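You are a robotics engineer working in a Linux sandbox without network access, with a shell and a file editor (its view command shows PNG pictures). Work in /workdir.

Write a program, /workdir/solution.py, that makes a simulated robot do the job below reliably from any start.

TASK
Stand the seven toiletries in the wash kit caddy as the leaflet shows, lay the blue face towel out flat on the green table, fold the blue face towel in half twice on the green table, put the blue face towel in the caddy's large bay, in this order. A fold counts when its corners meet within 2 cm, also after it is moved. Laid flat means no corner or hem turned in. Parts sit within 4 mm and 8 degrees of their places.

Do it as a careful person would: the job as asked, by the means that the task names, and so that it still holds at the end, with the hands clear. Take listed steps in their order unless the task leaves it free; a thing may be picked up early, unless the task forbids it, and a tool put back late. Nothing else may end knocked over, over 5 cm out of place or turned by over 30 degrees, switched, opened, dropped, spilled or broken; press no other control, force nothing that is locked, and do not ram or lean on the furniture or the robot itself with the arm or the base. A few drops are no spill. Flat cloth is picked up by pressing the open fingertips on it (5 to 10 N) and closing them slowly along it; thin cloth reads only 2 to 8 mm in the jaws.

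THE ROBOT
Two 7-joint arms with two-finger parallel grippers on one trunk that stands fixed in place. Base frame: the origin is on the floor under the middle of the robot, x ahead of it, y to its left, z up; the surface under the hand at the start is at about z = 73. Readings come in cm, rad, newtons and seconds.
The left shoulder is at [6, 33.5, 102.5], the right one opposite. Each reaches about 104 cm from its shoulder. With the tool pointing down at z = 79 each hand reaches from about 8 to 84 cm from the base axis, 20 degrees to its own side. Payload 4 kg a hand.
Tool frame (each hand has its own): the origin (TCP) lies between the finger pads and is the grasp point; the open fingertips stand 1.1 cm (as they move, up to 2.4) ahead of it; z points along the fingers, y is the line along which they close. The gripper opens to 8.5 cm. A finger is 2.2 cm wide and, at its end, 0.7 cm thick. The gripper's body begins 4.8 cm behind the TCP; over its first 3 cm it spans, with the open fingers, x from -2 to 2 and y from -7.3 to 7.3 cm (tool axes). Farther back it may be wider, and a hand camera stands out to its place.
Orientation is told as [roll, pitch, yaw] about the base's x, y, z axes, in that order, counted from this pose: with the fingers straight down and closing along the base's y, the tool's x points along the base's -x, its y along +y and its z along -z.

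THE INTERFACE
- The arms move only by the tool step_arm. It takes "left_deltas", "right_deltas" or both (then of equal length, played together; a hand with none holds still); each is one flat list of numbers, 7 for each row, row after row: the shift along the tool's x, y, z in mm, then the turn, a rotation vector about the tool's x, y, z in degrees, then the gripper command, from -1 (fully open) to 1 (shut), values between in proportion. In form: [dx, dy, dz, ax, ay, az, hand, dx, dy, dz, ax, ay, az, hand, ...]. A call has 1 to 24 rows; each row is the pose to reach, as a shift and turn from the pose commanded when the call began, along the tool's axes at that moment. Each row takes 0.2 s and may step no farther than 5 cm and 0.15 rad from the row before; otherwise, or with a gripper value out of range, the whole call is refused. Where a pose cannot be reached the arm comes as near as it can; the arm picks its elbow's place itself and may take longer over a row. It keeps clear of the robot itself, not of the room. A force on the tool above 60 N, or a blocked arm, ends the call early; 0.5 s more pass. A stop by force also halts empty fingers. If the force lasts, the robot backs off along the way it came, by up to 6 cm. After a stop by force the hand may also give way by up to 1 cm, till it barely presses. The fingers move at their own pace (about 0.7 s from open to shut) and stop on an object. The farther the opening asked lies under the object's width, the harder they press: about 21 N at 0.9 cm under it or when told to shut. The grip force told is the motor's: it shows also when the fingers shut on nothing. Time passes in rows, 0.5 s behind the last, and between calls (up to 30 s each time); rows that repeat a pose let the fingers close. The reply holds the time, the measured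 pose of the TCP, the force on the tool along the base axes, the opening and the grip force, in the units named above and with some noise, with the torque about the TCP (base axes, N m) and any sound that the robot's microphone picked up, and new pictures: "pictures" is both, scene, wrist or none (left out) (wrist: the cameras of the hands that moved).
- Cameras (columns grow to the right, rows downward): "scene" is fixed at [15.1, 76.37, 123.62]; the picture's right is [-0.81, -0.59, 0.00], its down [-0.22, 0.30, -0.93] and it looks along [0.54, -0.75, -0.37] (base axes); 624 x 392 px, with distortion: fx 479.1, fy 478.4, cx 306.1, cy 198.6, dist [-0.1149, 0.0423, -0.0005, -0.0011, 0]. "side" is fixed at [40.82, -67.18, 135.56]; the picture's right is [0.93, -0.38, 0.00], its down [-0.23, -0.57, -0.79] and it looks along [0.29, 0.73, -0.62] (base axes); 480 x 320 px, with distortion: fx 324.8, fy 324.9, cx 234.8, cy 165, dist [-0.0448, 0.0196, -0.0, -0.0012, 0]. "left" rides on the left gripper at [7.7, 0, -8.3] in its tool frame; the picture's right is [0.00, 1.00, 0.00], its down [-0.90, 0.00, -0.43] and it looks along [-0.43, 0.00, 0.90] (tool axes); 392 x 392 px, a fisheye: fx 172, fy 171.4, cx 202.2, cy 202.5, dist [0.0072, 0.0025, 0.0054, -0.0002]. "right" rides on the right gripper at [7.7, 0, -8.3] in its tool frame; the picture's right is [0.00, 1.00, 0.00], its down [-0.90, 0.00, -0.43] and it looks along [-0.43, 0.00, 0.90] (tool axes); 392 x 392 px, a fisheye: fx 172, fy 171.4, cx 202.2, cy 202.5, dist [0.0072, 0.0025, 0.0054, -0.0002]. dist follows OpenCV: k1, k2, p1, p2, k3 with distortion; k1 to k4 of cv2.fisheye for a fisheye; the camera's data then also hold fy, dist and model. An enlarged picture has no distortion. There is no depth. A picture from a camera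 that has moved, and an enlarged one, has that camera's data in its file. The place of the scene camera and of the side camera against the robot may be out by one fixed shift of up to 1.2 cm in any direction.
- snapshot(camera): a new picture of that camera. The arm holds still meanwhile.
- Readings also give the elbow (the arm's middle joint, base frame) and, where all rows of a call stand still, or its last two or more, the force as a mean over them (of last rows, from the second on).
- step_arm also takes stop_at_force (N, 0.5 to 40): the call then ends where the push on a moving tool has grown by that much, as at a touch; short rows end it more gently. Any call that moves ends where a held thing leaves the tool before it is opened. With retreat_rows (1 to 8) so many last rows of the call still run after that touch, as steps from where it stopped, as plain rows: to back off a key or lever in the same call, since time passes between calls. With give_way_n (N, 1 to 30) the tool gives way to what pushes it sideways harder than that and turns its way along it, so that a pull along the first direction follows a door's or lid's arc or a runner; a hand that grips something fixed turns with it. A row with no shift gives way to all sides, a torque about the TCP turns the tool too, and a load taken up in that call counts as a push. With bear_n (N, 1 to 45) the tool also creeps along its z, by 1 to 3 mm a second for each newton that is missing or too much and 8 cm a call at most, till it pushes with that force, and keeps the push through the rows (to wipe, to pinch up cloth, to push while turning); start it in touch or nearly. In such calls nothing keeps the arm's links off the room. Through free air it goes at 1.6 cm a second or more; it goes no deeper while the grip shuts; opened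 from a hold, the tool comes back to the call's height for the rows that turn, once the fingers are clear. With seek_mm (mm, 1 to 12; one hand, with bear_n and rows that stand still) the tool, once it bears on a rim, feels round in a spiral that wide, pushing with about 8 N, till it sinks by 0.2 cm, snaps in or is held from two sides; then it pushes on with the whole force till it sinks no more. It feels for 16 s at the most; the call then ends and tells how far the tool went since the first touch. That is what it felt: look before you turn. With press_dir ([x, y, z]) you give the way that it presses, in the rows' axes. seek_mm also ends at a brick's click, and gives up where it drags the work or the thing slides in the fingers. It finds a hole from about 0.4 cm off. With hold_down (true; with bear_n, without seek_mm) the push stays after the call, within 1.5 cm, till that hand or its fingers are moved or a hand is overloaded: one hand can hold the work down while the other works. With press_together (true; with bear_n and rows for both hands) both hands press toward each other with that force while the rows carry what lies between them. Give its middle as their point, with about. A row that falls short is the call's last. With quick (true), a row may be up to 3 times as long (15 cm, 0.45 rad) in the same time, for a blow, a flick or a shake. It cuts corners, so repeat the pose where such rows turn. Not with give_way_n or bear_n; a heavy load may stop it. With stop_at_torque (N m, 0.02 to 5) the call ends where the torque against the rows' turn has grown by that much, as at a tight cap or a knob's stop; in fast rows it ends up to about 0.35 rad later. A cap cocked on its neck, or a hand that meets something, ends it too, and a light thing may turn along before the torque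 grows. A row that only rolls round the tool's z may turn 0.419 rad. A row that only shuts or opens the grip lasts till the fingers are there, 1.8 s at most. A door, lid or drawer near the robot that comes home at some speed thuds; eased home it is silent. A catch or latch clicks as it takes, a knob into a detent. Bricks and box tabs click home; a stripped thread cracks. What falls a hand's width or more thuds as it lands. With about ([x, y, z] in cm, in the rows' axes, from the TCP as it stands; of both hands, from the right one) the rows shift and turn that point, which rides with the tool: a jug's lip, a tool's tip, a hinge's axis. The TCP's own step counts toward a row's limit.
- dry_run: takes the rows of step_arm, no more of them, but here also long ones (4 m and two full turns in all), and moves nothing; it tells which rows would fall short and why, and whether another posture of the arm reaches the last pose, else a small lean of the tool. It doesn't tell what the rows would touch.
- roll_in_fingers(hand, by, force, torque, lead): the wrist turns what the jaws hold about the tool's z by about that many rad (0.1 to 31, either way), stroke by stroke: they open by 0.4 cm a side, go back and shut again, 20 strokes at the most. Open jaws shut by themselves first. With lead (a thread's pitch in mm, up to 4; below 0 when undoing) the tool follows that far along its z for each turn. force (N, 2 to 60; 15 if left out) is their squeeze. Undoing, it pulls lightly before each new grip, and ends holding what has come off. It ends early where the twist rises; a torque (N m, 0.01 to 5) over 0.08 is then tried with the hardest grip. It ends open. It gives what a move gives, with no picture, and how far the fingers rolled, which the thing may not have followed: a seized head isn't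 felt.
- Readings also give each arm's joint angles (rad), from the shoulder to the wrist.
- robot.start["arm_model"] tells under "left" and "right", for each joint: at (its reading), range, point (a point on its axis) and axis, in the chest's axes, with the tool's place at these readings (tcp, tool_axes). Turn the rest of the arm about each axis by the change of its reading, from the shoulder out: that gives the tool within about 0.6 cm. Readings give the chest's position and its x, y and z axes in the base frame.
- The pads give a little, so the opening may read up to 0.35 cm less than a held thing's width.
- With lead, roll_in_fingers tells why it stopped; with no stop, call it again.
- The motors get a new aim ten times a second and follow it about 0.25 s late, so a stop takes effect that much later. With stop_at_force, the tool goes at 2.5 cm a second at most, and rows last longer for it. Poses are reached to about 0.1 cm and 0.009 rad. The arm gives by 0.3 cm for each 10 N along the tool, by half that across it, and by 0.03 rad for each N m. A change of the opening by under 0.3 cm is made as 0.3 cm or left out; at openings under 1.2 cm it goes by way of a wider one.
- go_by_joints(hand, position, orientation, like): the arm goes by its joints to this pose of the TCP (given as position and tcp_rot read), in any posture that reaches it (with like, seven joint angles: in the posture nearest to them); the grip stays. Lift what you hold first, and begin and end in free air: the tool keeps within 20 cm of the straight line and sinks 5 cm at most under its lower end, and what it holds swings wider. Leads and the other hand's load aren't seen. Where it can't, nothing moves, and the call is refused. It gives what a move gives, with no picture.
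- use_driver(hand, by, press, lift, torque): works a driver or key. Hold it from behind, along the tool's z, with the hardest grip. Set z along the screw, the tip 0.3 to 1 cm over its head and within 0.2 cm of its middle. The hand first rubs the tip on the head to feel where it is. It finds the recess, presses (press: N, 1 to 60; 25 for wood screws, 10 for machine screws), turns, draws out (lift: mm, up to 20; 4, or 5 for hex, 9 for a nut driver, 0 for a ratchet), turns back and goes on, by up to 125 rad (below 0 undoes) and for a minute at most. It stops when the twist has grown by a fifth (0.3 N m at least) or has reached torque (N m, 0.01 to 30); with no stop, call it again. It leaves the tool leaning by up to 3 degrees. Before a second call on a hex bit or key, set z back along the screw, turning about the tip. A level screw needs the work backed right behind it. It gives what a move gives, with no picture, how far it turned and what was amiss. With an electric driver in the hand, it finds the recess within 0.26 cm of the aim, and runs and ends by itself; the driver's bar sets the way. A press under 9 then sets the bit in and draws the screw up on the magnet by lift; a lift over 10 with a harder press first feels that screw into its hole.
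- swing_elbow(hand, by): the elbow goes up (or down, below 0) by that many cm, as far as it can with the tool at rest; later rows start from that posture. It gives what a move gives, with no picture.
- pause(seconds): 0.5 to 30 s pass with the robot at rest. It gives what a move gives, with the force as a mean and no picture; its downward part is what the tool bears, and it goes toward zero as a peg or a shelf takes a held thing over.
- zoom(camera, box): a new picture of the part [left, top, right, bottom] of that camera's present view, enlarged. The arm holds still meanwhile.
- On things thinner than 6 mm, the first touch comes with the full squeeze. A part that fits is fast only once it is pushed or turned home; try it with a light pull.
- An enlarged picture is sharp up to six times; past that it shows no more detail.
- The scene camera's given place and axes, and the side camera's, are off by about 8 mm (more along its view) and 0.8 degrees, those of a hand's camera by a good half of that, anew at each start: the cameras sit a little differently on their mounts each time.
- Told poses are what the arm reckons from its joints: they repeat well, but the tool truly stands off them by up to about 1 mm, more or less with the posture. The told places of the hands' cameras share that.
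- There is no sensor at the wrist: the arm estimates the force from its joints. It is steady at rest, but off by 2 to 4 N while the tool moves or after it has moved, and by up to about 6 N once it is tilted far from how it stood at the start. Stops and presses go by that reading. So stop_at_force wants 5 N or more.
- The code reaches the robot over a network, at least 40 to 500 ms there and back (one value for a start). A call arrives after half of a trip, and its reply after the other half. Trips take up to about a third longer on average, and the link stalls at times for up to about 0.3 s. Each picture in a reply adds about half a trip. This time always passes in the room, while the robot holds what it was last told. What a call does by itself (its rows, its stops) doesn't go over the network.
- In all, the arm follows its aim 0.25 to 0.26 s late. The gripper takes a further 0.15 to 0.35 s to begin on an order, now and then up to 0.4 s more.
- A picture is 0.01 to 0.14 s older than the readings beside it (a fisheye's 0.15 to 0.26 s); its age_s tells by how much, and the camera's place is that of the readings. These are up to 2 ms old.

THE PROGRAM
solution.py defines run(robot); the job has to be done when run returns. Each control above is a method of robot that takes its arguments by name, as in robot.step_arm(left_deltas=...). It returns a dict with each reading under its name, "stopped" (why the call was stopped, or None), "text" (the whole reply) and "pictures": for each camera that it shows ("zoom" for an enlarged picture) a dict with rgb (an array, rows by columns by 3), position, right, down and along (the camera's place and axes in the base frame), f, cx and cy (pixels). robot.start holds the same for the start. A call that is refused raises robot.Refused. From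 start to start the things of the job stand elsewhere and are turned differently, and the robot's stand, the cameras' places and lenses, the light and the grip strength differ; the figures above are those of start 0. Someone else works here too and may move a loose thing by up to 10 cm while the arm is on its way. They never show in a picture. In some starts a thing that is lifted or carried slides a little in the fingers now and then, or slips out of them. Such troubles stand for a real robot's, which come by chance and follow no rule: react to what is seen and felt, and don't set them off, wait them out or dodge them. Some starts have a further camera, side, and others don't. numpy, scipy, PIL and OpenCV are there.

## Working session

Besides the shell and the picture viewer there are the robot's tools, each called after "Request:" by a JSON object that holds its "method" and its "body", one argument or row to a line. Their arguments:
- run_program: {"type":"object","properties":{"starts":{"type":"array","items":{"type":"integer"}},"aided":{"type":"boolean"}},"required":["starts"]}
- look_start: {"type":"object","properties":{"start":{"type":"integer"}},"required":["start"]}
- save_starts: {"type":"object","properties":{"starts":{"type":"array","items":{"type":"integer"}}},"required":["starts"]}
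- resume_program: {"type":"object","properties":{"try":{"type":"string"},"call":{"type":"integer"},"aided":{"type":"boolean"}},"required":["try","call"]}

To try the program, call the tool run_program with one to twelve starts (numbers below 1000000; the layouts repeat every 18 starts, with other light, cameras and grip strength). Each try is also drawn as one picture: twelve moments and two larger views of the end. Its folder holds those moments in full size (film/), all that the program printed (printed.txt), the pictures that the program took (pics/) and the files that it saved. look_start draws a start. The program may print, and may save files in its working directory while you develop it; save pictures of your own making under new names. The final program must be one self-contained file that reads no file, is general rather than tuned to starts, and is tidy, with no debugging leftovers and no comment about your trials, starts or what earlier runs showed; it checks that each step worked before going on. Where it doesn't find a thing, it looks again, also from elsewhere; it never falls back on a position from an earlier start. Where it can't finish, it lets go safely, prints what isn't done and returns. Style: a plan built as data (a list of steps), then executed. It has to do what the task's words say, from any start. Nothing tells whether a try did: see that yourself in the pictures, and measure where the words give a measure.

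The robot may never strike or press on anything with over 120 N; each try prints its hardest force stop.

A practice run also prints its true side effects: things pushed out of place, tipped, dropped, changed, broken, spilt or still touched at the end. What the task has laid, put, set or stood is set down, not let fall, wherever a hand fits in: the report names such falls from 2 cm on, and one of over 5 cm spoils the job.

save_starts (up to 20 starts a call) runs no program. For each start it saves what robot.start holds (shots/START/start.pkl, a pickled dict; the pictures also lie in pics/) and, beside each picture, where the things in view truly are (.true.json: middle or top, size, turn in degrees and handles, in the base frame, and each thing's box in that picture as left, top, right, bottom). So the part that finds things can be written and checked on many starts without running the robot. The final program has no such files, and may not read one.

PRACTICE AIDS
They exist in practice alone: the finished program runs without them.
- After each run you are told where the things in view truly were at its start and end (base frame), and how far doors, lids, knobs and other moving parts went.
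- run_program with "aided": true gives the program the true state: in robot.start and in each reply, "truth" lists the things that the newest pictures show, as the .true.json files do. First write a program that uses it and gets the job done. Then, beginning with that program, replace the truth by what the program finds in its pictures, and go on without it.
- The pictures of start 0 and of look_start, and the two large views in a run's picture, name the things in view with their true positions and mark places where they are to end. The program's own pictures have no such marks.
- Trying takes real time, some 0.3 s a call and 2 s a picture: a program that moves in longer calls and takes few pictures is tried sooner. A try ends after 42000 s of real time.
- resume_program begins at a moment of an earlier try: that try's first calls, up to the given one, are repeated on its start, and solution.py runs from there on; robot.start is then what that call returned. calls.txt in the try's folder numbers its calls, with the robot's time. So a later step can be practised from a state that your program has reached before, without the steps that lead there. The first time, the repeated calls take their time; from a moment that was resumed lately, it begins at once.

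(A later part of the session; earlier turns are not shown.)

View /workdir/dev/a.png

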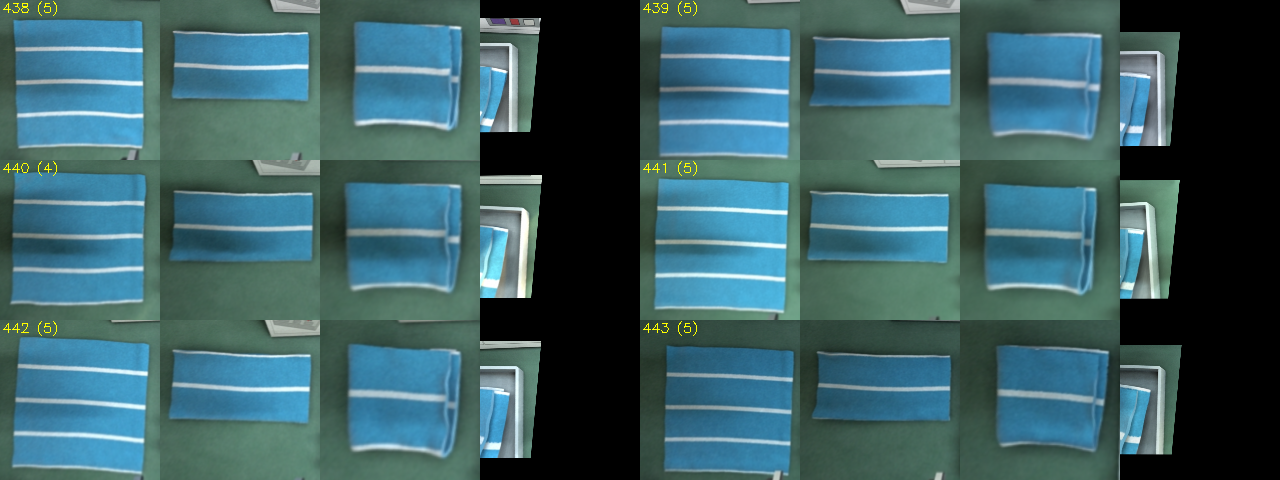

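View /workdir/runs/039_start443/film.png

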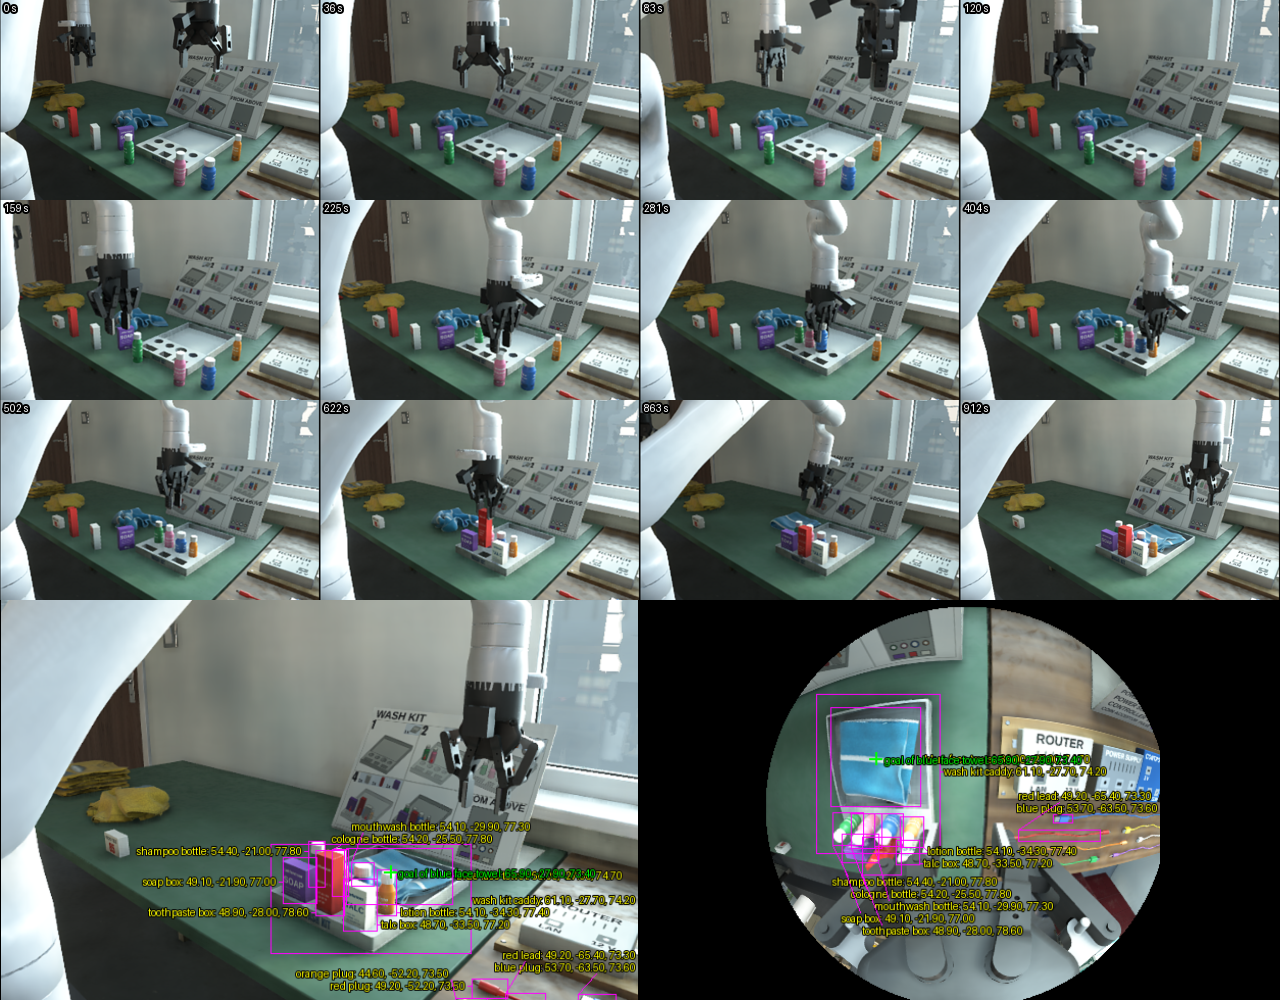

